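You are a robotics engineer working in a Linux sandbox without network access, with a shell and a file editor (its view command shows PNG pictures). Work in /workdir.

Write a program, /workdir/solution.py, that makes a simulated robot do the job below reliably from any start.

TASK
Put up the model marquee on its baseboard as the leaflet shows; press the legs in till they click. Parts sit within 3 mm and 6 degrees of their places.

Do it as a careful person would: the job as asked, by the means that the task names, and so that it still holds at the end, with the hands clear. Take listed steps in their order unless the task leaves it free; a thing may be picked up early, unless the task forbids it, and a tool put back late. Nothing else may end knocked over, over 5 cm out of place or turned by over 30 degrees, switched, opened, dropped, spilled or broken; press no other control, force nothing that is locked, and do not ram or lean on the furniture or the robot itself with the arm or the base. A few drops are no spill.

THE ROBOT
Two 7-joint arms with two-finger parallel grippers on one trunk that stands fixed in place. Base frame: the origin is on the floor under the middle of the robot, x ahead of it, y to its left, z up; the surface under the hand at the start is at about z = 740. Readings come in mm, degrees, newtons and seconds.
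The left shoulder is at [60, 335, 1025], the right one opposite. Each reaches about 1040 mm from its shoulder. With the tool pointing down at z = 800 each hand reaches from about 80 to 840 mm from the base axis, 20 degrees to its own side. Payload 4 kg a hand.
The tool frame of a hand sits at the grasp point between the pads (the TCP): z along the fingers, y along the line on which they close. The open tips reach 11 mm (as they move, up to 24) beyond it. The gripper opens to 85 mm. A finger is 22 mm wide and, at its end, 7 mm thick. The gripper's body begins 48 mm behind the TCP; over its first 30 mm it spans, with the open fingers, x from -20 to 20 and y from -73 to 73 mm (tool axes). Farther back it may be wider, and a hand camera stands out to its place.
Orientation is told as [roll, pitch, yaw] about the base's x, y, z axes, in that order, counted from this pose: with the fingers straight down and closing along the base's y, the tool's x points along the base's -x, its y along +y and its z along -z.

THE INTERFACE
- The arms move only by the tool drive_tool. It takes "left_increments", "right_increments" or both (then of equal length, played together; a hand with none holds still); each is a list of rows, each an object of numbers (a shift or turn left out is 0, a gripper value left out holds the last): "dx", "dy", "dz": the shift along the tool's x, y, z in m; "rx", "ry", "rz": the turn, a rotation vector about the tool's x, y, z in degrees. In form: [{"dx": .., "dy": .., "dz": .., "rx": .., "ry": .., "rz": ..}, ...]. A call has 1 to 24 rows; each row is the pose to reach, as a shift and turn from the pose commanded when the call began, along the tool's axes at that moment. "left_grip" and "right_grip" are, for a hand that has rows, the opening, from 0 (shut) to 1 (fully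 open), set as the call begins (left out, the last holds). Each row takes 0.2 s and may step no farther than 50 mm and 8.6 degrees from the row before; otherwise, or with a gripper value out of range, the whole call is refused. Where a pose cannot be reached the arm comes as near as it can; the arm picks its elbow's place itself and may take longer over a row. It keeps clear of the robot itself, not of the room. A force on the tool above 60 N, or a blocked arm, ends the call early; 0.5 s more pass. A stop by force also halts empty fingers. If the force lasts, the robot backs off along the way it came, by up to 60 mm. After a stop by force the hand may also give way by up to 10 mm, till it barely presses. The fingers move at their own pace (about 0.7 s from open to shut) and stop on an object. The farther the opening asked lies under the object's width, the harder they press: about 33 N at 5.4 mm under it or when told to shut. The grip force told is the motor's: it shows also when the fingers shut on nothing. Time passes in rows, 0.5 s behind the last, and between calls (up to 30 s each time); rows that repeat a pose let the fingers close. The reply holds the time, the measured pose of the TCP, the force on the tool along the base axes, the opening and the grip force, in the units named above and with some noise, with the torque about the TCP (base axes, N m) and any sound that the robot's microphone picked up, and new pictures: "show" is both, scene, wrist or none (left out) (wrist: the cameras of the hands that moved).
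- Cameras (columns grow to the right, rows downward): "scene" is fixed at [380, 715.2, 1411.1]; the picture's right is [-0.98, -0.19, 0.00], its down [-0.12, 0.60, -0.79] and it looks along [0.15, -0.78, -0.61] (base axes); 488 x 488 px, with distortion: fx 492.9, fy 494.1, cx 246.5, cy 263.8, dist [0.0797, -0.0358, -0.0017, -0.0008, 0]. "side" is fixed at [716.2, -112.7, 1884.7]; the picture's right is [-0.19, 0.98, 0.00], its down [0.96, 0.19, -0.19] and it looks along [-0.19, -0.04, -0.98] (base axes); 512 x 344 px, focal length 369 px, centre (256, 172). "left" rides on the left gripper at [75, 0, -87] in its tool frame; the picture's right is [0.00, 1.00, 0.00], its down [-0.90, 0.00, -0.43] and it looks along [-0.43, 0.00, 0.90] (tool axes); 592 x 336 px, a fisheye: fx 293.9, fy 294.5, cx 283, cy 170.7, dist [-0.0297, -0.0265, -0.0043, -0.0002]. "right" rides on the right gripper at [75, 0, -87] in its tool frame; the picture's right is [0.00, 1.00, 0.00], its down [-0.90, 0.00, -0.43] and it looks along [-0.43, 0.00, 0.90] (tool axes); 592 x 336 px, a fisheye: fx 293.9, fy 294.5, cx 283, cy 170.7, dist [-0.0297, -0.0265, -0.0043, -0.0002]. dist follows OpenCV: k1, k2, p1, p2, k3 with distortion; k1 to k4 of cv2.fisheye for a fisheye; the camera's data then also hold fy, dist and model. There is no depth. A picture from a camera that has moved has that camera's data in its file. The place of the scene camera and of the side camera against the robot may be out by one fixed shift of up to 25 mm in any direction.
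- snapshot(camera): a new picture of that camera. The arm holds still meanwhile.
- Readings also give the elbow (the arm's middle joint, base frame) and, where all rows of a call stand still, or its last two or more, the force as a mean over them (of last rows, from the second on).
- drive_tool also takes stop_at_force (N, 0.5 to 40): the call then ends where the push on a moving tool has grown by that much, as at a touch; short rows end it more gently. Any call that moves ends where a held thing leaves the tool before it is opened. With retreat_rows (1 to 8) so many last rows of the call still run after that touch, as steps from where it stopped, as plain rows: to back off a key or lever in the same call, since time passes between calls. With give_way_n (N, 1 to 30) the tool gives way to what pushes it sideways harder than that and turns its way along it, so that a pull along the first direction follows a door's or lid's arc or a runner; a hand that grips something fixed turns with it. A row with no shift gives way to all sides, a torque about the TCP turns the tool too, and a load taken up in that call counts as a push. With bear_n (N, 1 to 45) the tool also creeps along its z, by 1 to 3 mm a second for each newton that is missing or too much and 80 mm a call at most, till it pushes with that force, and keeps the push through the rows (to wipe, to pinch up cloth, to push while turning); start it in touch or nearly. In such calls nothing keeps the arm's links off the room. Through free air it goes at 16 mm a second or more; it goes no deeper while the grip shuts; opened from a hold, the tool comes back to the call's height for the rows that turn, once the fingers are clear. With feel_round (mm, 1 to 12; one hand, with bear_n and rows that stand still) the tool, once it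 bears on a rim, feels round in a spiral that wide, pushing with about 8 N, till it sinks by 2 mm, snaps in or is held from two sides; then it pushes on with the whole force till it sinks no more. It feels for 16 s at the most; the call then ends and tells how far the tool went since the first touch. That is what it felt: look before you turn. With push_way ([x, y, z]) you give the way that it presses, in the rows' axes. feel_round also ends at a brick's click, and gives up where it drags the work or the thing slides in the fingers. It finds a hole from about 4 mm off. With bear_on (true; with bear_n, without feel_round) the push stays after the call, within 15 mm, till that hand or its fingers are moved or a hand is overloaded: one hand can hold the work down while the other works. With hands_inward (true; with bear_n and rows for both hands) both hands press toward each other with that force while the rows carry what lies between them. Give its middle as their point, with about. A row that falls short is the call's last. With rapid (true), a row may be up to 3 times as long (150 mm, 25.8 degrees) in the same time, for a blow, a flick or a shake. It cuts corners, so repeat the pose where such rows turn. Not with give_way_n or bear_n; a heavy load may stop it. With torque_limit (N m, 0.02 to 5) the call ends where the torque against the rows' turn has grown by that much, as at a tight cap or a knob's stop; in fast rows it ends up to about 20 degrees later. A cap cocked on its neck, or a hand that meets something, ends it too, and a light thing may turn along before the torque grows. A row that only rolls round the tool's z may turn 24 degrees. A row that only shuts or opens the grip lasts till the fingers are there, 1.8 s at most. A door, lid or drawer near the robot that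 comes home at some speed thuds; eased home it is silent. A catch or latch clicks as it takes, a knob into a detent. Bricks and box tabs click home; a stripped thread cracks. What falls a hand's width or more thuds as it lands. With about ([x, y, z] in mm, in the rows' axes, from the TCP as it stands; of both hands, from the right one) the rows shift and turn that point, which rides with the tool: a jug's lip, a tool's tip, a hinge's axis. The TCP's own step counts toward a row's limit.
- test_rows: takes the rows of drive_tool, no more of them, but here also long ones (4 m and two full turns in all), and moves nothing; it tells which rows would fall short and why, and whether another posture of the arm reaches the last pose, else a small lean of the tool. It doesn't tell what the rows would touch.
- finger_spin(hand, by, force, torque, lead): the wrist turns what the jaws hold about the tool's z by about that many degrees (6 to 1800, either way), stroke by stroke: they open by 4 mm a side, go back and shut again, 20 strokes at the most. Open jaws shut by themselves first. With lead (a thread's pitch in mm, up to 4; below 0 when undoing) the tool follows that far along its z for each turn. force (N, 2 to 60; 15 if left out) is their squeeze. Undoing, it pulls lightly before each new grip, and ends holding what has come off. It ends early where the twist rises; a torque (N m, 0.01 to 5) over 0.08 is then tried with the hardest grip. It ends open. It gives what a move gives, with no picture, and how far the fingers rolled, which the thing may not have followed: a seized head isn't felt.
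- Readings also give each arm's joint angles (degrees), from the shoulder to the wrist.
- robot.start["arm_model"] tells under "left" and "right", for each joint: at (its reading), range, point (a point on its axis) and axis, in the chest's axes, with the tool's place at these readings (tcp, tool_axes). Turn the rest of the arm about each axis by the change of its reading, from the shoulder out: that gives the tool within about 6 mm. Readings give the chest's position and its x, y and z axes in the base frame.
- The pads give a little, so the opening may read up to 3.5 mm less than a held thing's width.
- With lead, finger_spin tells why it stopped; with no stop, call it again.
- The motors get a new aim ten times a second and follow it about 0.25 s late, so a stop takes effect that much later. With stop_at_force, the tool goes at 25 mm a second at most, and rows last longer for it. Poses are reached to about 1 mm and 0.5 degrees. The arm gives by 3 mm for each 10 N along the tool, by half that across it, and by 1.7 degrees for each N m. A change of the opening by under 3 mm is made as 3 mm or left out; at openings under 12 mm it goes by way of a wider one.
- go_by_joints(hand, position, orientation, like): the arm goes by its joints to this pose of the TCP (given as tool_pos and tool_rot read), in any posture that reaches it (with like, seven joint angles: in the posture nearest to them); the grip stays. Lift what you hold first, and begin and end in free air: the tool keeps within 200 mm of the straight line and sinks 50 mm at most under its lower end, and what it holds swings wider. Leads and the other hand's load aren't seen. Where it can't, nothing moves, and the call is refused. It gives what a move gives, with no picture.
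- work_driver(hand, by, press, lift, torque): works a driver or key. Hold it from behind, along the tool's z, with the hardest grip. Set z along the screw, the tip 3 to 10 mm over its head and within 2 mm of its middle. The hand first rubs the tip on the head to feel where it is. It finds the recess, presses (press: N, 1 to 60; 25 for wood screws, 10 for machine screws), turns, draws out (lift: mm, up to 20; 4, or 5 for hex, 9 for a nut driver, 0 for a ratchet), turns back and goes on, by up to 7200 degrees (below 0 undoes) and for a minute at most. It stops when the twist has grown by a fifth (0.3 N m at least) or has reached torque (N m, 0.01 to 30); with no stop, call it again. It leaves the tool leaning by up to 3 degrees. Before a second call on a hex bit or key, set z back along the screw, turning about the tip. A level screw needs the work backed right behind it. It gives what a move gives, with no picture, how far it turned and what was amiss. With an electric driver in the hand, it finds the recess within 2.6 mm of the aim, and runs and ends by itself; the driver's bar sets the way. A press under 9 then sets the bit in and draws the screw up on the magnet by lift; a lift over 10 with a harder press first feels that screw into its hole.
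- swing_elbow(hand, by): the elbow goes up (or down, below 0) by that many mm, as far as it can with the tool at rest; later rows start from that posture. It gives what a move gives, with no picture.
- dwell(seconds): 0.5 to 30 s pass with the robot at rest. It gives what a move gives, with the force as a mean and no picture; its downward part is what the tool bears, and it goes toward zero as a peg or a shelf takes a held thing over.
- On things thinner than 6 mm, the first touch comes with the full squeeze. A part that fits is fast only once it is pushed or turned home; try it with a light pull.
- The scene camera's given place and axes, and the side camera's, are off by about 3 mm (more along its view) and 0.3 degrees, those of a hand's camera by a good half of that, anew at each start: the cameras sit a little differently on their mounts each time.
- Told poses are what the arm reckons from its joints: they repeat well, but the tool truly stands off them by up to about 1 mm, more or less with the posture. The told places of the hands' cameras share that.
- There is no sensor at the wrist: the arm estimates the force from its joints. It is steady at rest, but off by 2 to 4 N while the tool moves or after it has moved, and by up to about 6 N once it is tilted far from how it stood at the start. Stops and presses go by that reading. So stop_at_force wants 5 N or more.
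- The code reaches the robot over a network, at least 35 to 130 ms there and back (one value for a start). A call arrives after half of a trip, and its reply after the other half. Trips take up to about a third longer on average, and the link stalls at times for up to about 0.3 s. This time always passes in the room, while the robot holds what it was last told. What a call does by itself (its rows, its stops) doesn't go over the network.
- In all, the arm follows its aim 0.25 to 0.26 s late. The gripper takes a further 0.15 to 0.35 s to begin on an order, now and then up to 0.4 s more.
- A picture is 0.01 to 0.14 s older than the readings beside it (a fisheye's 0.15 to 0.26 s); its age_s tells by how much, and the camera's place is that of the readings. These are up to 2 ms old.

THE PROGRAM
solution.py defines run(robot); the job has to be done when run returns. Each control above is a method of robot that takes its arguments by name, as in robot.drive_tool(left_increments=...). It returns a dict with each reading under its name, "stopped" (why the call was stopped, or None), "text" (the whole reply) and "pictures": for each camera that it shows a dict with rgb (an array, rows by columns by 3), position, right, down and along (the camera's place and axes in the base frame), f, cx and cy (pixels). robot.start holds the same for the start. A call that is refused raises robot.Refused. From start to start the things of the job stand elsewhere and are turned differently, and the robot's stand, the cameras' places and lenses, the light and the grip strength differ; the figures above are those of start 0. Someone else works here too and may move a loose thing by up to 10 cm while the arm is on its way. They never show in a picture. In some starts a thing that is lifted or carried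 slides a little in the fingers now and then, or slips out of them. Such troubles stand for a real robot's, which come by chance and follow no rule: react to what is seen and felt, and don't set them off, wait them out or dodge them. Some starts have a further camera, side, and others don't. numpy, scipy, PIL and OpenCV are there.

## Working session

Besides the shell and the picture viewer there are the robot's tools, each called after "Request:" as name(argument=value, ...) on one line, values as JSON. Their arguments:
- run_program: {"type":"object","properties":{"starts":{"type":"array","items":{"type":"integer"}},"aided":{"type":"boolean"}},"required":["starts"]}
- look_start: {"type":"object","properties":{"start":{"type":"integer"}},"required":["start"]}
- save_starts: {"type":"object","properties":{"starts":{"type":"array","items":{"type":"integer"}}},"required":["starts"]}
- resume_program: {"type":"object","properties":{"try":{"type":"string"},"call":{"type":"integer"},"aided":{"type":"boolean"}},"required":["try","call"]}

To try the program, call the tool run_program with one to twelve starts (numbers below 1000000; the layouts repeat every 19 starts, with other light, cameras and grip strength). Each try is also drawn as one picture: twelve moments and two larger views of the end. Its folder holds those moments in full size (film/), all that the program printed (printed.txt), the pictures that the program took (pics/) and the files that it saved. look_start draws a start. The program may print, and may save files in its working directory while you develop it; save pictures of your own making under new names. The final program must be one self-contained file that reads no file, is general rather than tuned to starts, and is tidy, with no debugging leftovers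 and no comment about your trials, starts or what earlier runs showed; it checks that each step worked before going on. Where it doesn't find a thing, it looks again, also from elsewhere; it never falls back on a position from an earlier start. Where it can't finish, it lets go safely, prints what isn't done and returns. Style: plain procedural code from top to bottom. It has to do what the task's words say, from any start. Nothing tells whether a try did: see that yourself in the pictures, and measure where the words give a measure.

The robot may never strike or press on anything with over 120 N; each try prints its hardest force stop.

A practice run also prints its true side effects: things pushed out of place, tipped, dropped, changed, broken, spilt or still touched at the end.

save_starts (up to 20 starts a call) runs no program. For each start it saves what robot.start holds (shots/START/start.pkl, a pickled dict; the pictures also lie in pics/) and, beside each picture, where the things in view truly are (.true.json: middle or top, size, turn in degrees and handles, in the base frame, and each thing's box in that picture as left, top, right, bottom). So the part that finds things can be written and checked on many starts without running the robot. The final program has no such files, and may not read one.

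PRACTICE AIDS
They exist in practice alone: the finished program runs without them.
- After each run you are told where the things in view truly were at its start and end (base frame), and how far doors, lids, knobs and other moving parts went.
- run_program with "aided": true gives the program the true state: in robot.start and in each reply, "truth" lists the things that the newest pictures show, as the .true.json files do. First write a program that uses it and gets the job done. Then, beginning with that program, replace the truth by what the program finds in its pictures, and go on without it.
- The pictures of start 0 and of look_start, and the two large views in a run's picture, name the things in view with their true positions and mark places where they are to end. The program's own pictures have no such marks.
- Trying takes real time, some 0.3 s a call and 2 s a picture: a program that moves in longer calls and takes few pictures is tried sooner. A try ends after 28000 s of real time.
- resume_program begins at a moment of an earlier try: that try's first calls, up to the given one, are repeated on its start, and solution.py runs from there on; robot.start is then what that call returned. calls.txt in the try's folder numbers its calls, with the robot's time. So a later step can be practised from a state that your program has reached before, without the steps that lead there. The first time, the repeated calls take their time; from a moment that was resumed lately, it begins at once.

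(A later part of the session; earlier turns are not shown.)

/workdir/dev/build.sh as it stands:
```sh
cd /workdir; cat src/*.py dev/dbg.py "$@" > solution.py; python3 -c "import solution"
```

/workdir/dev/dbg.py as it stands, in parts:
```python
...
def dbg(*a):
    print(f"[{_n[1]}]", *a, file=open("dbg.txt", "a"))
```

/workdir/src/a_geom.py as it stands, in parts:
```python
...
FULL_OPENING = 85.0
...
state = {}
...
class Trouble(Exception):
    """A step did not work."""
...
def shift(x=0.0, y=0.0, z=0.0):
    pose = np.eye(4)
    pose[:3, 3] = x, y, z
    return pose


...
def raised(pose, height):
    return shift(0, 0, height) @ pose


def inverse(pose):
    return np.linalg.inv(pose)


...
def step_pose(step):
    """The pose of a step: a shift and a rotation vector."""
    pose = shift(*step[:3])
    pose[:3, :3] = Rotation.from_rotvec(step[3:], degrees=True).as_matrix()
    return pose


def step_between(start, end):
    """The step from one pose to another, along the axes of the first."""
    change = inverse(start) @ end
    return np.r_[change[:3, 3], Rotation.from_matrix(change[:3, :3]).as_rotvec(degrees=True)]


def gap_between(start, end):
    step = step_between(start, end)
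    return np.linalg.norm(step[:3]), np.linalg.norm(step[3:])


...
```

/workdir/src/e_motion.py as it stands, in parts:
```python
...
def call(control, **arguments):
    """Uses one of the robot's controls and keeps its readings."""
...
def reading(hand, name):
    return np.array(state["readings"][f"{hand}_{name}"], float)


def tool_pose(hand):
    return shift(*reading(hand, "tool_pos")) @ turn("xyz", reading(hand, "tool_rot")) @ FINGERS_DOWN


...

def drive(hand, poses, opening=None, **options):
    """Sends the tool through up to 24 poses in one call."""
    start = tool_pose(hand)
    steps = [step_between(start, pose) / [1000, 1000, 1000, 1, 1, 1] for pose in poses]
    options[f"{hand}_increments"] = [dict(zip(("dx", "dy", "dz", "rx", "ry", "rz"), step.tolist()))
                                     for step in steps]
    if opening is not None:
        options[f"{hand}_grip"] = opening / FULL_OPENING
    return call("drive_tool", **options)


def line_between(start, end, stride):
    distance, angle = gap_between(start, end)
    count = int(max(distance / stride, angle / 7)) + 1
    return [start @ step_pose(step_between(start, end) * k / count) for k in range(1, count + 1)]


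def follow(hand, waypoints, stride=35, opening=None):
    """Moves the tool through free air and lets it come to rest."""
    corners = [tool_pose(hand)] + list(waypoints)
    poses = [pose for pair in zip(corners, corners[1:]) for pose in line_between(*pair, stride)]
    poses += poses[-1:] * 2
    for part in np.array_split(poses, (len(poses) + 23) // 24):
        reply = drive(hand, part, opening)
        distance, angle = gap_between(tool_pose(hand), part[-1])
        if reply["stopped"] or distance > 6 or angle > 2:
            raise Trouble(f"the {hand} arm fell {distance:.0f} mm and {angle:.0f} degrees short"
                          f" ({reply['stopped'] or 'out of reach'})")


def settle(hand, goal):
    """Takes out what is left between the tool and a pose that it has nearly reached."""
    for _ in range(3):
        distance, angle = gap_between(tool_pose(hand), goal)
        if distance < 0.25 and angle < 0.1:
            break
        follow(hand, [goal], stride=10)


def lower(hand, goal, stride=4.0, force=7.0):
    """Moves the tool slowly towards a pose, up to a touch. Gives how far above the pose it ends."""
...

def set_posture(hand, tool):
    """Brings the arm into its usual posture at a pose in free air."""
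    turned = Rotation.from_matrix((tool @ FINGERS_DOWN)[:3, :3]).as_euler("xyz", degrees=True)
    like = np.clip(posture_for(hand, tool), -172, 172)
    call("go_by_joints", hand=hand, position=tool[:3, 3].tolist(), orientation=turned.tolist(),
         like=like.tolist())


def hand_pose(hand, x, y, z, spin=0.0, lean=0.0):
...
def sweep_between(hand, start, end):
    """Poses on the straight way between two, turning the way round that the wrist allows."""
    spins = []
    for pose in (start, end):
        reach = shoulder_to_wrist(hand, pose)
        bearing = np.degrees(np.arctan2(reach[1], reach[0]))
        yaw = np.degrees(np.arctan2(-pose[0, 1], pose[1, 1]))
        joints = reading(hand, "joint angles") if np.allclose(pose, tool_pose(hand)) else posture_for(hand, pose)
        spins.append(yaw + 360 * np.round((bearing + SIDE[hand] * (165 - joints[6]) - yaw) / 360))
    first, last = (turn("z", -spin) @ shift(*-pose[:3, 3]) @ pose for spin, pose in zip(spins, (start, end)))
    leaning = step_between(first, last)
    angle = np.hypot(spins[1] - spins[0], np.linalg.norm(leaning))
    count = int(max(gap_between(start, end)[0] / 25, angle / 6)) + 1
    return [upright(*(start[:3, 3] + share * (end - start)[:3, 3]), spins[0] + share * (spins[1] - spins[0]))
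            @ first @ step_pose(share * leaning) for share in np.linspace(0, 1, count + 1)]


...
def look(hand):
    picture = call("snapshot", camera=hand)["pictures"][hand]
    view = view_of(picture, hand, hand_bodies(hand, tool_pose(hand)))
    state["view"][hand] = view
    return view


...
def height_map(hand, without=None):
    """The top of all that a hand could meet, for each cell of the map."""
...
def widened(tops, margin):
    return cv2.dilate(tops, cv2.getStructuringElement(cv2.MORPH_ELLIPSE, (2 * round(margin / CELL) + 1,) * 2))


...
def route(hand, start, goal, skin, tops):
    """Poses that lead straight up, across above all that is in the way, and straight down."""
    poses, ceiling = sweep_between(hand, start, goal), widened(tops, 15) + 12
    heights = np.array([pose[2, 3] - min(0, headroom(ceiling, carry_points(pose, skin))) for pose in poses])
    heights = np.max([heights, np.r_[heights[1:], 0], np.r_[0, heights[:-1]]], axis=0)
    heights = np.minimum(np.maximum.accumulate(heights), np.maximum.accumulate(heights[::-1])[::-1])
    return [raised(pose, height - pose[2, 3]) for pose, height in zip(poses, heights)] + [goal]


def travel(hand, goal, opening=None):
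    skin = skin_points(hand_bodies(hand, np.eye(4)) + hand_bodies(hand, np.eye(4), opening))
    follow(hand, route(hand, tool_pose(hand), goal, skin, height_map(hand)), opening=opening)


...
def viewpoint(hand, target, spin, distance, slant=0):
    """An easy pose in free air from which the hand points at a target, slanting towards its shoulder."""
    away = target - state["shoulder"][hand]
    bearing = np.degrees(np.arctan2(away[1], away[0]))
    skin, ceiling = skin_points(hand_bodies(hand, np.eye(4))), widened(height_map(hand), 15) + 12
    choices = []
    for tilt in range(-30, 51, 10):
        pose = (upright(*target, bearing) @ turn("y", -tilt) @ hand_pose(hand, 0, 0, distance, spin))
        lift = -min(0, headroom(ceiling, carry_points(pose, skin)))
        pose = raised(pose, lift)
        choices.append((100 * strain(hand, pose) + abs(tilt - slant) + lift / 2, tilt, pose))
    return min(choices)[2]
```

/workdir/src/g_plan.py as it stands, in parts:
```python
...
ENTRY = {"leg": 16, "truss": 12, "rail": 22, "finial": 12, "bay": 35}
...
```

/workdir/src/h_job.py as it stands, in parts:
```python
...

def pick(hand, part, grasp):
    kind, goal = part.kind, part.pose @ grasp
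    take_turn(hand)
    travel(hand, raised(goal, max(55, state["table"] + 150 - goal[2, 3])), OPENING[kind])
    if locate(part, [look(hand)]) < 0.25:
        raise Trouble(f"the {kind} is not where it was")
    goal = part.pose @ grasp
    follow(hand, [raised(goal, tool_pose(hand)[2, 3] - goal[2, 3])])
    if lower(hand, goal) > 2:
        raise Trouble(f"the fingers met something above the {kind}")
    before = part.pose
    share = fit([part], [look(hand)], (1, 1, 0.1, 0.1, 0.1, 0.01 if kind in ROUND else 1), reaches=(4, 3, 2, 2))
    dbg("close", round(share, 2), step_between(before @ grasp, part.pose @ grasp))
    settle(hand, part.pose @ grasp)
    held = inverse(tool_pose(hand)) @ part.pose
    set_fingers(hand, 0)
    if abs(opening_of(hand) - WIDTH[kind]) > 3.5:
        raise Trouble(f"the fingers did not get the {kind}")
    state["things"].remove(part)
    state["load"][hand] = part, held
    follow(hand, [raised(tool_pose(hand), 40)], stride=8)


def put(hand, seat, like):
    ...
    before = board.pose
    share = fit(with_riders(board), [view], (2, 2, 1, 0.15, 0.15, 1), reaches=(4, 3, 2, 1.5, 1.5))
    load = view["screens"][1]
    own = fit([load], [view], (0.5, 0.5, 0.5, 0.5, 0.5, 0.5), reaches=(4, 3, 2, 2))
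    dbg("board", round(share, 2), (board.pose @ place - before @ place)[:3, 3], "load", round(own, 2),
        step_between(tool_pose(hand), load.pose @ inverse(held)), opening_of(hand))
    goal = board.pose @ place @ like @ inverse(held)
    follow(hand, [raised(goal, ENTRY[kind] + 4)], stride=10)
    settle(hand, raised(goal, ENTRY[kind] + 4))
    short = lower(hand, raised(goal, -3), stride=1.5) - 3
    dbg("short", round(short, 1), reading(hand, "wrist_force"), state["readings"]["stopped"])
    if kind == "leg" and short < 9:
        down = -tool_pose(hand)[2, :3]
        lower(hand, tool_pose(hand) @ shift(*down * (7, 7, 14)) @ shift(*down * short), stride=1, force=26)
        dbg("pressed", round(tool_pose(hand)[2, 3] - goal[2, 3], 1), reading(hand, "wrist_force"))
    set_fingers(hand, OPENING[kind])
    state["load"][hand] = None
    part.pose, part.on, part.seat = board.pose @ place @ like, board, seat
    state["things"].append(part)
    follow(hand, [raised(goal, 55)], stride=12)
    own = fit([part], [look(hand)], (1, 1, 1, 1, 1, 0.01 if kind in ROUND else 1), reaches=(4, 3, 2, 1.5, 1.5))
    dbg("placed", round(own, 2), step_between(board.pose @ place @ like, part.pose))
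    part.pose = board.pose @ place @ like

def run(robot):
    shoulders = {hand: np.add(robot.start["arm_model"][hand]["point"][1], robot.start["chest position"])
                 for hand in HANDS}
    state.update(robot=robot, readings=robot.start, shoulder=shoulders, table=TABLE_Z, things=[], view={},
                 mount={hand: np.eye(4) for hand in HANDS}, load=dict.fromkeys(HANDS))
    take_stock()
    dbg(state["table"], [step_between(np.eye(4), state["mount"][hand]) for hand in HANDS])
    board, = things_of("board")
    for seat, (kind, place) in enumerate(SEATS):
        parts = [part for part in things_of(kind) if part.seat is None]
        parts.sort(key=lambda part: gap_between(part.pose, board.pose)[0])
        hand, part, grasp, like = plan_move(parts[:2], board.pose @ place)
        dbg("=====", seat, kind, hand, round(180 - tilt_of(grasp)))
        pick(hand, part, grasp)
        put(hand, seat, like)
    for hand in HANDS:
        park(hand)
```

```bash
cd /workdir; cat runs/006_start5/dbg.txt runs/006_start5/text.txt
```

```text
[2] 0 [0. 0. 0. 0. 0. 0.] [-0.2 -0.2 -0.5  0.1 -0.1  0. ]
[3] A [0.15 0.   0.   0.   0.   0.  ] [-0.35 -0.2  -0.4   0.1  -0.1   0.  ]
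[4] A [0.3 0.  0.  0.  0.  0. ] [-0.5 -0.2 -0.5  0.1 -0.1  0. ]
[5] A [0.45 0.   0.   0.   0.   0.  ] [-0.65 -0.2  -0.5   0.1  -0.1   0.  ]
[6] A [0.6 0.  0.  0.  0.  0. ] [-0.8 -0.2 -0.5  0.1 -0.1  0. ]
[7] A [0.75 0.   0.   0.   0.   0.  ] [ 0.25  0.2  -0.1   0.1  -0.1   0.  ]
[8] A [0.9 0.  0.  0.  0.  0. ] [-0.3  0.1 -0.2  0.1 -0.1  0. ]
[9] A [1.05 0.   0.   0.   0.   0.  ] [-0.45  0.1  -0.2   0.1  -0.1   0.  ]
[10] A [1.2 0.  0.  0.  0.  0. ] [-0.6  0.1 -0.2  0.1 -0.1  0. ]
[11] A [1.35 0.   0.   0.   0.   0.  ] [-0.75  0.1  -0.2   0.1  -0.1   0.  ]
[12] A [1.5 0.  0.  0.  0.  0. ] [-0.9  0.1 -0.2  0.1 -0.1  0. ]
[13] A [1.65 0.   0.   0.   0.   0.  ] [-1.05  0.1  -0.2   0.1  -0.1   0.  ]
[14] A [1.8 0.  0.  0.  0.  0. ] [-1.2  0.1 -0.2  0.1 -0.1  0. ]
[15] B [1.5 0.  0.  0.  0.  0. ] [-0.9  0.1 -0.2  0.1 -0.1  0. ]
[16] B [1.2 0.  0.  0.  0.  0. ] [-0.6  0.1 -0.2  0.1 -0.1  0. ]
[17] B [0.9 0.  0.  0.  0.  0. ] [-0.3  0.1 -0.2  0.1 -0.1  0. ]
[18] B [0.6 0.  0.  0.  0.  0. ] [ 0.   0.1 -0.2  0.1 -0.1  0. ]
[19] B [0.3 0.  0.  0.  0.  0. ] [-0.6 -0.5  0.   0.1 -0.1  0. ]
[20] B [0. 0. 0. 0. 0. 0.] [-0.3 -0.5 -0.2  0.1 -0.1  0. ]
[21] C [ 0.  0. 20.  0.  0.  0.] [-0.7 -0.2  0.4  0.1 -0.1 -0.1]
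[22] C [0. 0. 0. 0. 0. 0.] [-0.6  0.1 -0.4  0.1 -0.2  0. ]
[23] C [ 0.  0. 20.  0.  0.  0.] [-0.6 -0.3  0.1  0.1 -0.1  0. ]
[24] C [0. 0. 0. 0. 0. 0.] [-0.3 -0.2 -0.2  0.1 -0.2  0. ]
[25] C [ 0.  0. 20.  0.  0.  0.] [-0.2  0.   0.1  0.1 -0.1  0. ]
[26] C [0. 0. 0. 0. 0. 0.] [-0.2  0.2 -0.3  0.1 -0.2  0. ]
[27] C [ 0.  0. 20.  0.  0.  0.] [-0.4  0.1  0.2  0.1 -0.1  0. ]
[28] C [0. 0. 0. 0. 0. 0.] [-1.2 -0.6 -0.2  0.1 -0.2  0. ]
[29] C [ 0.  0. 20.  0.  0.  0.] [-0.2  0.3 -0.1  0.1 -0.1 -0.1]
[30] C [0. 0. 0. 0. 0. 0.] [-0.2  0.1 -0.7  0.1 -0.2  0. ]
[31] D [ 0.  0. 20.  0.  0.  0.] [-0.4 -0.1  0.8  0.1 -0.1 -0.1]
[32] D [0. 0. 0. 0. 0. 0.] [-0.4  0.1 -0.5  0.1 -0.2  0. ]
[33] D [ 0.  0. 20.  0.  0.  0.] [-0.5 -0.2  0.6  0.1 -0.1  0. ]
[34] D [0. 0. 0. 0. 0. 0.] [-0.3  0.2  0.1  0.1 -0.2  0. ]
[35] D [ 0.  0. 20.  0.  0.  0.] [-0.6  0.   0.5  0.1 -0.1  0. ]
[36] D [0. 0. 0. 0. 0. 0.] [-0.4  0.4 -0.2  0.1 -0.2  0. ]
[37] D [ 0.  0. 20.  0.  0.  0.] [-0.7  0.   0.   0.1 -0.1  0. ]
[38] D [0. 0. 0. 0. 0. 0.] [-0.3  0.3 -0.4  0.1 -0.2  0. ]
[39] E [0.  0.  0.  0.  0.1 0. ] [-0.3  0.3 -0.2  0.1 -0.2  0. ]
[40] E [0.  0.  0.  0.  0.2 0. ] [-0.4  0.2 -0.1  0.   0.1  0. ]
[41] E [0.  0.  0.  0.  0.3 0. ] [-0.4  0.3 -0.1  0.  -0.   0. ]
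[42] E [0.  0.  0.  0.  0.4 0. ] [-0.4  0.3 -0.1  0.  -0.1  0. ]
[43] E [0.  0.  0.  0.  0.5 0. ] [-0.4  0.3 -0.1  0.  -0.2  0. ]
[44] E [0.  0.  0.  0.  0.6 0. ] [-0.4  0.3 -0.1  0.  -0.3  0. ]
[45] E [0.  0.  0.  0.  0.7 0. ] [-0.4  0.2 -0.2 -0.1  0.1  0. ]
[46] E [0.  0.  0.  0.  0.8 0. ] [-0.4   0.3  -0.11 -0.1   0.    0.  ]
[47] E [0.  0.  0.  0.  0.9 0. ] [-0.4   0.3  -0.21 -0.1  -0.1  -0.  ]
[48] E [0. 0. 0. 0. 1. 0.] [-0.4   0.3  -0.11 -0.1  -0.2  -0.  ]
[49] F [0.03 0.   2.   0.   1.   0.  ] [-0.33  0.3  -0.21 -0.1  -0.2  -0.  ]
[50] F [0.07 0.   4.   0.   1.   0.  ] [-0.67  0.5   0.09 -0.1  -0.2  -0.  ]
[51] F [0.1 0.  6.  0.  1.  0. ] [-0.52  0.3   0.69 -0.1  -0.1  -0.  ]
[52] F [0.14 0.   8.   0.   1.   0.  ] [-0.64  0.1  -0.11 -0.1  -0.2  -0.  ]
[53] F [ 0.17  0.   10.    0.    1.    0.  ] [-0.88  0.2   0.19 -0.1  -0.1  -0.  ]
[54] F [ 0.21  0.   12.    0.    1.    0.  ] [-0.71  0.3   0.09 -0.1  -0.2  -0.  ]
[55] F [ 0.24  0.   14.    0.    1.    0.  ] [-0.75  0.3   0.19 -0.1  -0.2  -0.  ]
[56] F [ 0.28  0.   16.    0.    1.    0.  ] [-0.88  0.2   0.19 -0.1  -0.2  -0.  ]
[57] G [ 0.28  0.   16.    0.    1.    0.  ] [-0.88  0.1  -0.01 -0.1  -0.2  -0.  ]
[58] G [ 0.28  0.   16.    0.    1.    0.  ] [-0.88  0.1  -0.01 -0.1  -0.2  -0.  ]
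[59] G [ 0.28  0.   16.    0.    1.    0.  ] [-0.88  0.1  -0.01 -0.1  -0.2  -0.  ]
t: 84.9
left_tool_pos: [600.6, 150.1, 984.0]
left_tool_rot: [0.1, 0.8, 0.0]
left_wrist_force: [4.1, 0.9, 2.2]
left_mean force: [4.15, 0.89, 2.21]
left_moment: [-0.2, 0.95, 0.12]
left_gripper_width: 85.2
left_grip_force: 0.1
left_joint angles: [3.0, 43.1, -33.7, 60.7, 22.2, 82.9, 147.7]
left_elbow: [345.0, 321.0, 1333.8]
right_tool_pos: [448.7, -100.2, 1055.3]
right_tool_rot: [0.0, 0.0, 0.0]
right_wrist_force: [0.7, 0.5, -0.4]
right_mean force: [0.68, 0.55, -0.43]
right_moment: [-0.1, 0.07, 0.03]
right_gripper_width: 85.2
right_grip_force: 0.0
right_joint angles: [14.5, 21.7, -23.9, 79.8, 8.7, 80.3, 141.7]
right_elbow: [210.0, -297.0, 1416.8]
left joints allow a turn about the tool's z of: [40.0, -360.0]
chest position: [-0.1, 0.0, 1024.7]
chest axes: [[1.0, 0.0, 0.0], [0.0, 1.0, 0.0], [0.0, 0.0, 1.0]]['stopped', 'text', 't', 'left_tool_pos', 'left_tool_rot', 'left_wrist_force', 'left_mean force', 'left_moment', 'left_gripper_width', 'left_grip_force', 'left_joint angles', 'left_elbow', 'right_tool_pos', 'right_tool_rot', 'right_wrist_force', 'right_mean force', 'right_moment', 'right_gripper_width', 'right_grip_force', 'right_joint angles', 'right_elbow', "left joints allow a turn about the tool's z of", 'chest position', 'chest axes', 'truth', 'pictures']
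```

```bash
cd /workdir; python3 - <<'E'
p='src/e_motion.py'; s=open(p).read()
a=s.index('def drive('); b=s.index('def set_posture')
s=s[:a]+'''def drive(hand, poses, opening=None, **options):
    """Sends the tool through up to 24 poses in one call, and keeps track of the pose it aims at."""
    start = state["aim"][hand]
    steps = [step_between(start, pose) / [1000, 1000, 1000, 1, 1, 1] for pose in poses]
    options[f"{hand}_increments"] = [dict(zip(("dx", "dy", "dz", "rx", "ry", "rz"), step.tolist()))
                                     for step in steps]
    if opening is not None:
        options[f"{hand}_grip"] = opening / FULL_OPENING
    reply = call("drive_tool", **options)
    if not reply["stopped"]:
        state["aim"][hand] = poses[-1]
    elif "on the row's line" in reply["stopped"]:
        whole, done = step_between(start, poses[-1]), step_between(start, tool_pose(hand))
        state["aim"][hand] = start @ step_pose(whole * np.clip(done @ whole / (whole @ whole + 1e-9), 0, 1))
    else:
        state["aim"][hand] = tool_pose(hand)
    return reply


def line_between(start, end, stride):
    distance, angle = gap_between(start, end)
    count = int(max(distance / stride, angle / 8)) + 1
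    return [start @ step_pose(step_between(start, end) * k / count) for k in range(1, count + 1)]


def in_calls(poses):
    return np.array_split(poses, (len(poses) + 23) // 24)


def follow(hand, waypoints, stride=42, opening=None):
    """Moves the tool through free air and lets it come to rest."""
    corners = [state["aim"][hand]] + list(waypoints)
    poses = [pose for pair in zip(corners, corners[1:]) for pose in line_between(*pair, stride)]
    for part in in_calls(poses + poses[-1:] * 2):
        reply = drive(hand, part, opening)
        distance, angle = gap_between(tool_pose(hand), part[-1])
        if reply["stopped"] or distance > 3 or angle > 1.5:
            state["aim"][hand] = tool_pose(hand)
            raise Trouble(f"the {hand} arm ended {distance:.0f} mm and {angle:.0f} degrees off its way"
                          f" ({reply['stopped'] or 'out of reach'})")
    moved = np.repeat(np.greater(gap_between(corners[0], corners[-1]), 3), 3)
    state["aim"][hand] = corners[-1] @ step_pose(0.3 * moved * step_between(corners[-1], tool_pose(hand)))


def lower(hand, goal, stride=4.9, force=7.0):
    """Moves the tool slowly towards a pose, up to a touch. Gives how far from the pose it ends."""
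    for part in in_calls(line_between(state["aim"][hand], goal, stride)):
        if drive(hand, part, stop_at_force=force)["stopped"]:
            break
    return gap_between(tool_pose(hand), goal)[0]


def set_fingers(hand, opening):
    drive(hand, [state["aim"][hand]], opening)


'''+s[b:]
s=s.replace('''         like=like.tolist())
''','''         like=like.tolist())
    state["aim"][hand] = tool_pose(hand)
''')
s=s.replace('np.allclose(pose, tool_pose(hand))','pose is state["aim"][hand]').replace('route(hand, tool_pose(hand), goal','route(hand, state["aim"][hand], goal')
s=s.replace('/ 25, angle / 6)) + 1','/ 38, angle / 7.5)) + 1')
s=s.replace('widened(tops, 15) + 12','widened(tops, 20) + 12').replace('widened(height_map(hand), 15) + 12','widened(height_map(hand), 20) + 12')
open(p,'w').write(s)

p='src/h_job.py'; s=open(p).read()
s=s.replace('''    follow(hand, [raised(goal, tool_pose(hand)[2, 3] - goal[2, 3])])
    if lower(hand, goal) > 2:''','''    if np.linalg.norm((goal - tool_pose(hand))[:2, 3]) > 2:
        follow(hand, [raised(goal, tool_pose(hand)[2, 3] - goal[2, 3])])
    if lower(hand, goal) > 2.5:''')
s=s.replace('''    settle(hand, part.pose @ grasp)
    held = inverse(tool_pose(hand)) @ part.pose
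''','''    if max(gap_between(tool_pose(hand), part.pose @ grasp)) > 1.5:
        lower(hand, part.pose @ grasp)
    held = step_pose(step_between(tool_pose(hand), part.pose @ grasp) * (1, 0, 1, 0, 1, 0)) @ inverse(grasp)
''')
s=s.replace('follow(hand, [raised(tool_pose(hand), 40)], stride=8)','follow(hand, [raised(state["aim"][hand], 40)], stride=11)')
s=s.replace('''    settle(hand, raised(goal, ENTRY[kind] + 4))
''','''    dbg("off", step_between(raised(goal, ENTRY[kind] + 4), tool_pose(hand)))
''')
s=s.replace('''    short = lower(hand, raised(goal, -3), stride=1.5) - 3
''','''    lower(hand, raised(goal, -3), stride=2)
    short = tool_pose(hand)[2, 3] - goal[2, 3]
''').replace('state["readings"]["stopped"])','str(state["readings"]["stopped"])[:60])')
s=s.replace('lower(hand, tool_pose(hand) @ shift(*down * (7, 7, 14)) @ shift(*down * short), stride=1, force=26)','''lower(hand, goal @ shift(*down * (6, 6, 12)), stride=1.5, force=26)''')
s=s.replace('''reading(hand, "wrist_force"))
    set_fingers''','''reading(hand, "wrist_force"), state["readings"].get("heard"))
        drive(hand, [goal])
    set_fingers''')
s=s.replace('''        pick(hand, part, grasp)
        put(hand, seat, like)
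''','''        try:
            pick(hand, part, grasp)
            put(hand, seat, like)
        except Trouble as trouble:
            print(seat, trouble)
            look(hand)
            return
''').replace('view={},','view={}, aim={},')
open(p,'w').write(s)
E
bash dev/build.sh
```

```text
(no output)
```

Request:
run_program(starts=[5,7,2], aided=true)

```text
start 5: the program ran to its end; ended at 371 s after 188 calls; force stops 0; side effects: none; picture: runs/007_start5/film.png
truly, at the start (base frame, mm): model baseboard middle [558.0, 5.0, 757.0], turned -91.0 degrees; roof truss middle [594.0, 344.0, 792.0], turned -105.0 degrees; roof truss middle [580.0, 291.0, 792.0], turned -105.0 degrees; roof truss middle [566.0, 238.0, 792.0], turned -105.0 degrees; roof rail middle [331.0, 15.0, 760.0], turned -99.0 degrees; roof rail middle [364.0, 10.0, 760.0], turned -99.0 degrees; roof rail middle [397.0, 5.0, 760.0], turned -99.0 degrees; ball finial middle [705.0, -243.0, 755.0], turned 58.0 degrees; ball finial middle [426.0, -336.0, 755.0], turned 133.0 degrees; ball finial middle [508.0, -470.0, 755.0], turned 4.0 degrees; striped roof bay middle [535.0, -226.0, 780.0], turned 87.0 degrees; striped roof bay middle [597.0, -386.0, 780.0], turned 83.0 degrees; marquee leg middle [373.0, 350.0, 800.0], turned -98.0 degrees; marquee leg middle [366.0, 300.0, 800.0], turned -98.0 degrees; marquee leg middle [359.0, 251.0, 800.0], turned -98.0 degrees; marquee leg middle [323.0, 356.0, 800.0], turned -98.0 degrees
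truly, at the end (base frame, mm): model baseboard middle [559.0, 5.0, 757.0], turned -91.0 degrees; roof truss middle [559.0, 4.0, 895.0], turned 89.0 degrees; roof truss middle [562.0, 119.0, 895.0], turned 89.0 degrees; roof truss middle [556.0, -110.0, 896.0], turned 88.0 degrees; roof rail middle [331.0, 15.0, 760.0], turned -99.0 degrees; roof rail middle [364.0, 10.0, 760.0], turned -99.0 degrees; roof rail middle [635.0, 2.0, 881.0], turned 89.0 degrees; ball finial middle [705.0, -243.0, 755.0], turned 58.0 degrees; ball finial middle [426.0, -336.0, 755.0], turned 133.0 degrees; ball finial middle [508.0, -470.0, 755.0], turned 4.0 degrees; striped roof bay middle [535.0, -226.0, 780.0], turned 87.0 degrees; striped roof bay middle [597.0, -386.0, 780.0], turned 83.0 degrees; marquee leg middle [486.0, 121.0, 812.0], turned -107.0 degrees; marquee leg middle [634.0, 3.0, 812.0], turned -91.0 degrees; marquee leg middle [636.0, 118.0, 812.0], turned -75.0 degrees; marquee leg middle [484.0, 7.0, 812.0], turned -61.0 degrees
10 the left arm ended 3 mm and 0 degrees off its way (out of reach)

start 7: the program ran to its end; ended at 547 s after 283 calls; force stops 0; side effects: none; picture: runs/007_start7/film.png
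truly, at the start (base frame, mm): model baseboard middle [548.0, -25.0, 757.0], turned -87.0 degrees; roof truss middle [529.0, 309.0, 792.0], turned -87.0 degrees; roof truss middle [531.0, 254.0, 792.0], turned -87.0 degrees; roof truss middle [534.0, 200.0, 792.0], turned -87.0 degrees; roof rail middle [334.0, -56.0, 760.0], turned -94.0 degrees; roof rail middle [367.0, -59.0, 760.0], turned -94.0 degrees; roof rail middle [400.0, -61.0, 760.0], turned -94.0 degrees; ball finial middle [363.0, -363.0, 755.0], turned -14.0 degrees; ball finial middle [347.0, -235.0, 755.0], turned 102.0 degrees; ball finial middle [333.0, -435.0, 755.0], turned -140.0 degrees; striped roof bay middle [564.0, -277.0, 780.0], turned 82.0 degrees; striped roof bay middle [658.0, -460.0, 780.0], turned -82.0 degrees; marquee leg middle [362.0, 222.0, 800.0], turned -89.0 degrees; marquee leg middle [363.0, 172.0, 800.0], turned -89.0 degrees; marquee leg middle [364.0, 122.0, 800.0], turned -89.0 degrees; marquee leg middle [312.0, 221.0, 800.0], turned -89.0 degrees
truly, at the end (base frame, mm): model baseboard middle [548.0, -25.0, 757.0], turned -87.0 degrees; roof truss middle [543.0, 90.0, 895.0], turned -87.0 degrees; roof truss middle [549.0, -25.0, 895.0], turned -87.0 degrees; roof truss middle [554.0, -141.0, 896.0], turned -87.0 degrees; roof rail middle [474.0, -29.0, 880.0], turned -87.0 degrees; roof rail middle [624.0, -22.0, 881.0], turned 93.0 degrees; roof rail middle [549.0, -25.0, 920.0], turned 93.0 degrees; ball finial middle [549.0, -25.0, 940.0], turned -25.0 degrees; ball finial middle [543.0, 89.0, 940.0], turned 137.0 degrees; ball finial middle [554.0, -141.0, 941.0], turned 145.0 degrees; striped roof bay middle [547.0, 32.0, 905.0], turned 93.0 degrees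; striped roof bay middle [552.0, -83.0, 905.0], turned -87.0 degrees; marquee leg middle [468.0, 86.0, 812.0], turned -102.0 degrees; marquee leg middle [629.0, -136.0, 813.0], turned -41.0 degrees; marquee leg middle [618.0, 93.0, 812.0], turned -57.0 degrees; marquee leg middle [473.0, -29.0, 812.0], turned -102.0 degrees

start 2: the program ran to its end; ended at 121 s after 59 calls; force stops 0; side effects: none; picture: runs/007_start2/film.png
truly, at the start (base frame, mm): model baseboard middle [522.0, -40.0, 757.0], turned -94.0 degrees; roof truss middle [509.0, 321.0, 792.0], turned -86.0 degrees; roof truss middle [513.0, 266.0, 792.0], turned -86.0 degrees; roof truss middle [516.0, 211.0, 792.0], turned -86.0 degrees; roof rail middle [282.0, -56.0, 760.0], turned -83.0 degrees; roof rail middle [315.0, -52.0, 760.0], turned -83.0 degrees; roof rail middle [348.0, -48.0, 760.0], turned -83.0 degrees; ball finial middle [342.0, -316.0, 755.0], turned -161.0 degrees; ball finial middle [288.0, -254.0, 755.0], turned 59.0 degrees; ball finial middle [320.0, -497.0, 755.0], turned -73.0 degrees; striped roof bay middle [482.0, -291.0, 780.0], turned -103.0 degrees; striped roof bay middle [487.0, -499.0, 780.0], turned 26.0 degrees; marquee leg middle [313.0, 241.0, 800.0], turned -67.0 degrees; marquee leg middle [332.0, 195.0, 800.0], turned -67.0 degrees; marquee leg middle [352.0, 149.0, 800.0], turned -67.0 degrees; marquee leg middle [267.0, 221.0, 800.0], turned -67.0 degrees
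truly, at the end (base frame, mm): model baseboard middle [522.0, -40.0, 757.0], turned -94.0 degrees; roof truss middle [509.0, 321.0, 792.0], turned -86.0 degrees; roof truss middle [513.0, 266.0, 792.0], turned -86.0 degrees; roof truss middle [516.0, 211.0, 792.0], turned -86.0 degrees; roof rail middle [282.0, -56.0, 760.0], turned -83.0 degrees; roof rail middle [315.0, -52.0, 760.0], turned -83.0 degrees; roof rail middle [348.0, -48.0, 760.0], turned -83.0 degrees; ball finial middle [342.0, -316.0, 755.0], turned -161.0 degrees; ball finial middle [288.0, -254.0, 755.0], turned 59.0 degrees; ball finial middle [320.0, -497.0, 755.0], turned -73.0 degrees; striped roof bay middle [482.0, -291.0, 780.0], turned -103.0 degrees; striped roof bay middle [487.0, -499.0, 780.0], turned 26.0 degrees; marquee leg middle [313.0, 241.0, 800.0], turned -67.0 degrees; marquee leg middle [332.0, 195.0, 800.0], turned -67.0 degrees; marquee leg middle [605.0, 69.0, 812.0], turned -48.0 degrees; marquee leg middle [267.0, 221.0, 800.0], turned -67.0 degrees
1 the left arm ended 1 mm and 0 degrees off its way (stopped in row 12 (left hand): the held thing left the tool; the commanded pose is now the measured one)
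```

```bash
cd /workdir; cat runs/007_start5/dbg.txt; ls -la --time-style=full-iso runs/007_start*/{s0004*,log.txt}
```

```text
[35] 740.1769569685887 [array([ 0.15,  0.67,  4.18, -0.02,  0.23,  0.08]), array([-0.54, -0.25,  1.2 , -0.18,  0.13, -0.11])]
[35] ===== 0 leg left 0
[37] locate leg 0.53 0.38 [-0.14  0.14  0.01  0.02 -0.03  0.  ]
[39] close 0.5 [ 0.26  0.16  0.    0.04 -0.   -0.  ]
[43] board 0.75 [ 0.12 -0.5   0.55] load 0.36 [ 0.12 -0.44  0.01 -0.06 -0.21 -0.  ] 10.0
[44] off [-0.58 -0.63 -0.36  0.21 -0.19  0.16]
[45] short 1.1 [-0.2  1.3  4.5] None
[46] pressed -0.6 [-3.5  2.4 16. ] snap
[50] placed 0.36 [ 0.46  0.19  0.06  0.2  -0.13  0.  ]
[50] ===== 1 leg left 10
[52] locate leg 0.53 0.3 [-0.03  0.06  0.01  0.02 -0.01  0.  ]
[54] close 0.4 [0.22 0.44 0.03 0.02 0.   0.  ]
[58] board 0.68 [0.06 0.3  0.12] load 0.34 [-0.31 -0.52 -0.2  -0.07  0.08 -0.01] 9.5
[59] off [-0.9  -0.12  0.14 -0.15  0.08  0.08]
[60] short 0.8 [-0.1  1.   1.5] stopped in row 12 (left hand): the force on the tool changed
[61] pressed -0.4 [-5.2  3.9 16.4] snap
[65] placed 0.38 [-0.02 -0.08  0.03 -0.01  0.2  -0.  ]
[65] ===== 2 leg left 20
[67] locate leg 0.57 0.34 [-0.08  0.15  0.01  0.01 -0.04 -0.  ]
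[69] close 0.41 [-0.12  0.05 -0.04 -0.   -0.   -0.  ]
[73] board 0.74 [ 0.02 -0.47  0.61] load 0.29 [ 0.5  -0.35  0.24 -0.11 -0.27 -0.04] 10.0
[74] off [ 0.17 -0.43 -0.38  0.11 -0.1  -0.08]
[75] short 0.1 [-0.1  1.6  5.3] None
[76] pressed 0.0 [-2.6  3.7 14.5] None
[80] placed 0.36 [-0.29 -0.25  0.13 -0.06  0.02  0.  ]
[80] ===== 3 leg left 0
[82] locate leg 0.52 0.33 [ 0.    0.05  0.02  0.02 -0.02 -0.  ]
[84] close 0.42 [-0.02  0.52  0.    0.01  0.    0.  ]
[88] board 0.53 [ 0.75  0.65 -1.26] load 0.46 [ 0.24 -0.71 -0.02  0.03 -0.31 -0.  ] 9.5
[89] off [ 0.26  0.31  0.23 -0.17 -0.11 -0.08]
[90] short 1.8 [ 2.  -0.9  0.6] stopped in row 12 (left hand): the force on the tool changed
[91] pressed 0.1 [-2.1  2.5 23.9] snap
[95] placed 0.41 [ 0.15  0.02 -0.13  0.13 -0.15  0.  ]
[95] ===== 4 leg left 10
[97] locate leg 0.47 0.4 [ 0.06  0.18 -0.    0.04 -0.04 -0.  ]
[99] close 0.37 [-0.02 -0.07 -0.01  0.    0.    0.  ]
[103] board 0.58 [-0.15  0.45  0.43] load 0.34 [ 0.14 -0.28 -0.02  0.11 -0.1   0.02] 9.5
[104] off [-0.29  0.12  0.27  0.04  0.13  0.08]
[105] short 0.6 [-0.4  2.4  6.2] None
[106] pressed -0.7 [-3.5  6.7 20.1] snap
[110] placed 0.4 [ 0.21  0.09 -0.19  0.17 -0.03  0.  ]
[110] ===== 5 leg left 10
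[112] locate leg 0.63 0.36 [ 0.16  0.23  0.   -0.01 -0.09  0.  ]
[114] close 0.42 [-0.2  -0.1  -0.04  0.01  0.01  0.  ]
[118] board 0.53 [-0.51 -0.47  0.68] load 0.35 [ 0.4  -0.5   0.03 -0.09 -0.18 -0.02] 10.0
[119] off [-0.24 -0.19  0.07  0.06 -0.14  0.03]
[120] short -0.0 [1.3 0.7 4.2] None
[121] pressed -0.4 [ 0.4  3.1 15.6] None
[125] placed 0.47 [ 0.31  0.04 -0.11 -0.04 -0.18  0.  ]
[125] ===== 6 truss left 10
[127] locate truss 0.57 0.65 [-0.02 -0.03  0.01 -0.01  0.02  0.03]
[129] close 0.58 [ 0.08 -0.05 -0.06 -0.01  0.01 -0.02]
[134] board 0.57 [ 0.06 -0.03 -0.37] load 0.5 [-0.7  -0.29 -0.21 -0.47 -0.1   0.12] 12.0
[135] off [ 0.56  0.33  0.4   0.01 -0.23  0.06]
[136] short -0.5 [-0.5 -0.1  2.5] stopped in row 10 (left hand): the force on the tool changed
[139] placed 0.58 [-0.08 -0.2   0.71 -0.05  0.61 -0.08]
[139] ===== 7 truss left 10
[142] locate truss 0.59 0.66 [-0.16  0.01 -0.01 -0.02  0.04 -0.03]
[144] close 0.64 [ 0.14 -0.14 -0.04 -0.01 -0.01 -0.02]
[149] board 0.5 [ 0.44 -0.1  -0.25] load 0.49 [-0.31 -0.36 -0.08 -0.14  0.05  0.09] 12.0
[150] off [ 0.02  0.12  0.03 -0.05  0.03 -0.05]
[151] short 0.6 [-2.   1.9  5.3] None
[154] placed 0.59 [ 0.47  0.13  0.33  0.03  0.09 -0.05]
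[154] ===== 8 truss left 0
[157] locate truss 0.72 0.62 [-0.09  0.01  0.06  0.01  0.04 -0.  ]
[159] close 0.56 [-0.51 -0.47 -0.08  0.01  0.   -0.07]
[164] board 0.52 [ 0.62  0.07 -0.1 ] load 0.49 [-0.33 -0.18 -0.24 -0.29 -0.33 -0.02] 12.0
[165] off [ 0.23 -0.09  0.41  0.06  0.12 -0.18]
[166] short -0.3 [1.7 1.3 1.5] stopped in row 10 (left hand): the force on the tool changed
[169] placed 0.56 [-0.08  0.16  0.05  0.04  0.19  0.2 ]
[169] ===== 9 rail left 10
[171] locate rail 0.46 0.69 [ 0.07  0.04  0.02 -0.    0.04 -0.01]
[173] close 0.67 [ 0.26 -0.16 -0.07 -0.    0.03 -0.01]
[178] board 0.51 [ 0.1  -0.35 -0.23] load 0.64 [-0.06  0.43  0.16  0.06  0.08 -0.16] 12.8
[179] off [ 0.36 -0.46 -0.21  0.03 -0.14 -0.17]
[180] short 1.1 [-0.5  2.1  2.8] stopped in row 15 (left hand): the force on the tool changed
[183] placed 0.71 [-0.33 -0.67  0.66  0.13  0.28 -0.06]
[183] ===== 10 rail left 0
-rw-r--r-- 1 agent agent   5063 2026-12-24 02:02:52.513163056 +0000 runs/007_start2/log.txt
-rw-r--r-- 1 agent agent 601766 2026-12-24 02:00:39.570397535 +0000 runs/007_start2/s0004_left_take_stock-run.pkl
-rw-r--r-- 1 agent agent  18166 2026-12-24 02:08:52.887128721 +0000 runs/007_start5/log.txt
-rw-r--r-- 1 agent agent 601767 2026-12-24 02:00:47.559956135 +0000 runs/007_start5/s0004_left_take_stock-run.pkl
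-rw-r--r-- 1 agent agent  28807 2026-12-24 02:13:01.749332842 +0000 runs/007_start7/log.txt
-rw-r--r-- 1 agent agent 601764 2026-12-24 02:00:39.960765340 +0000 runs/007_start7/s0004_left_take_stock-run.pkl
```

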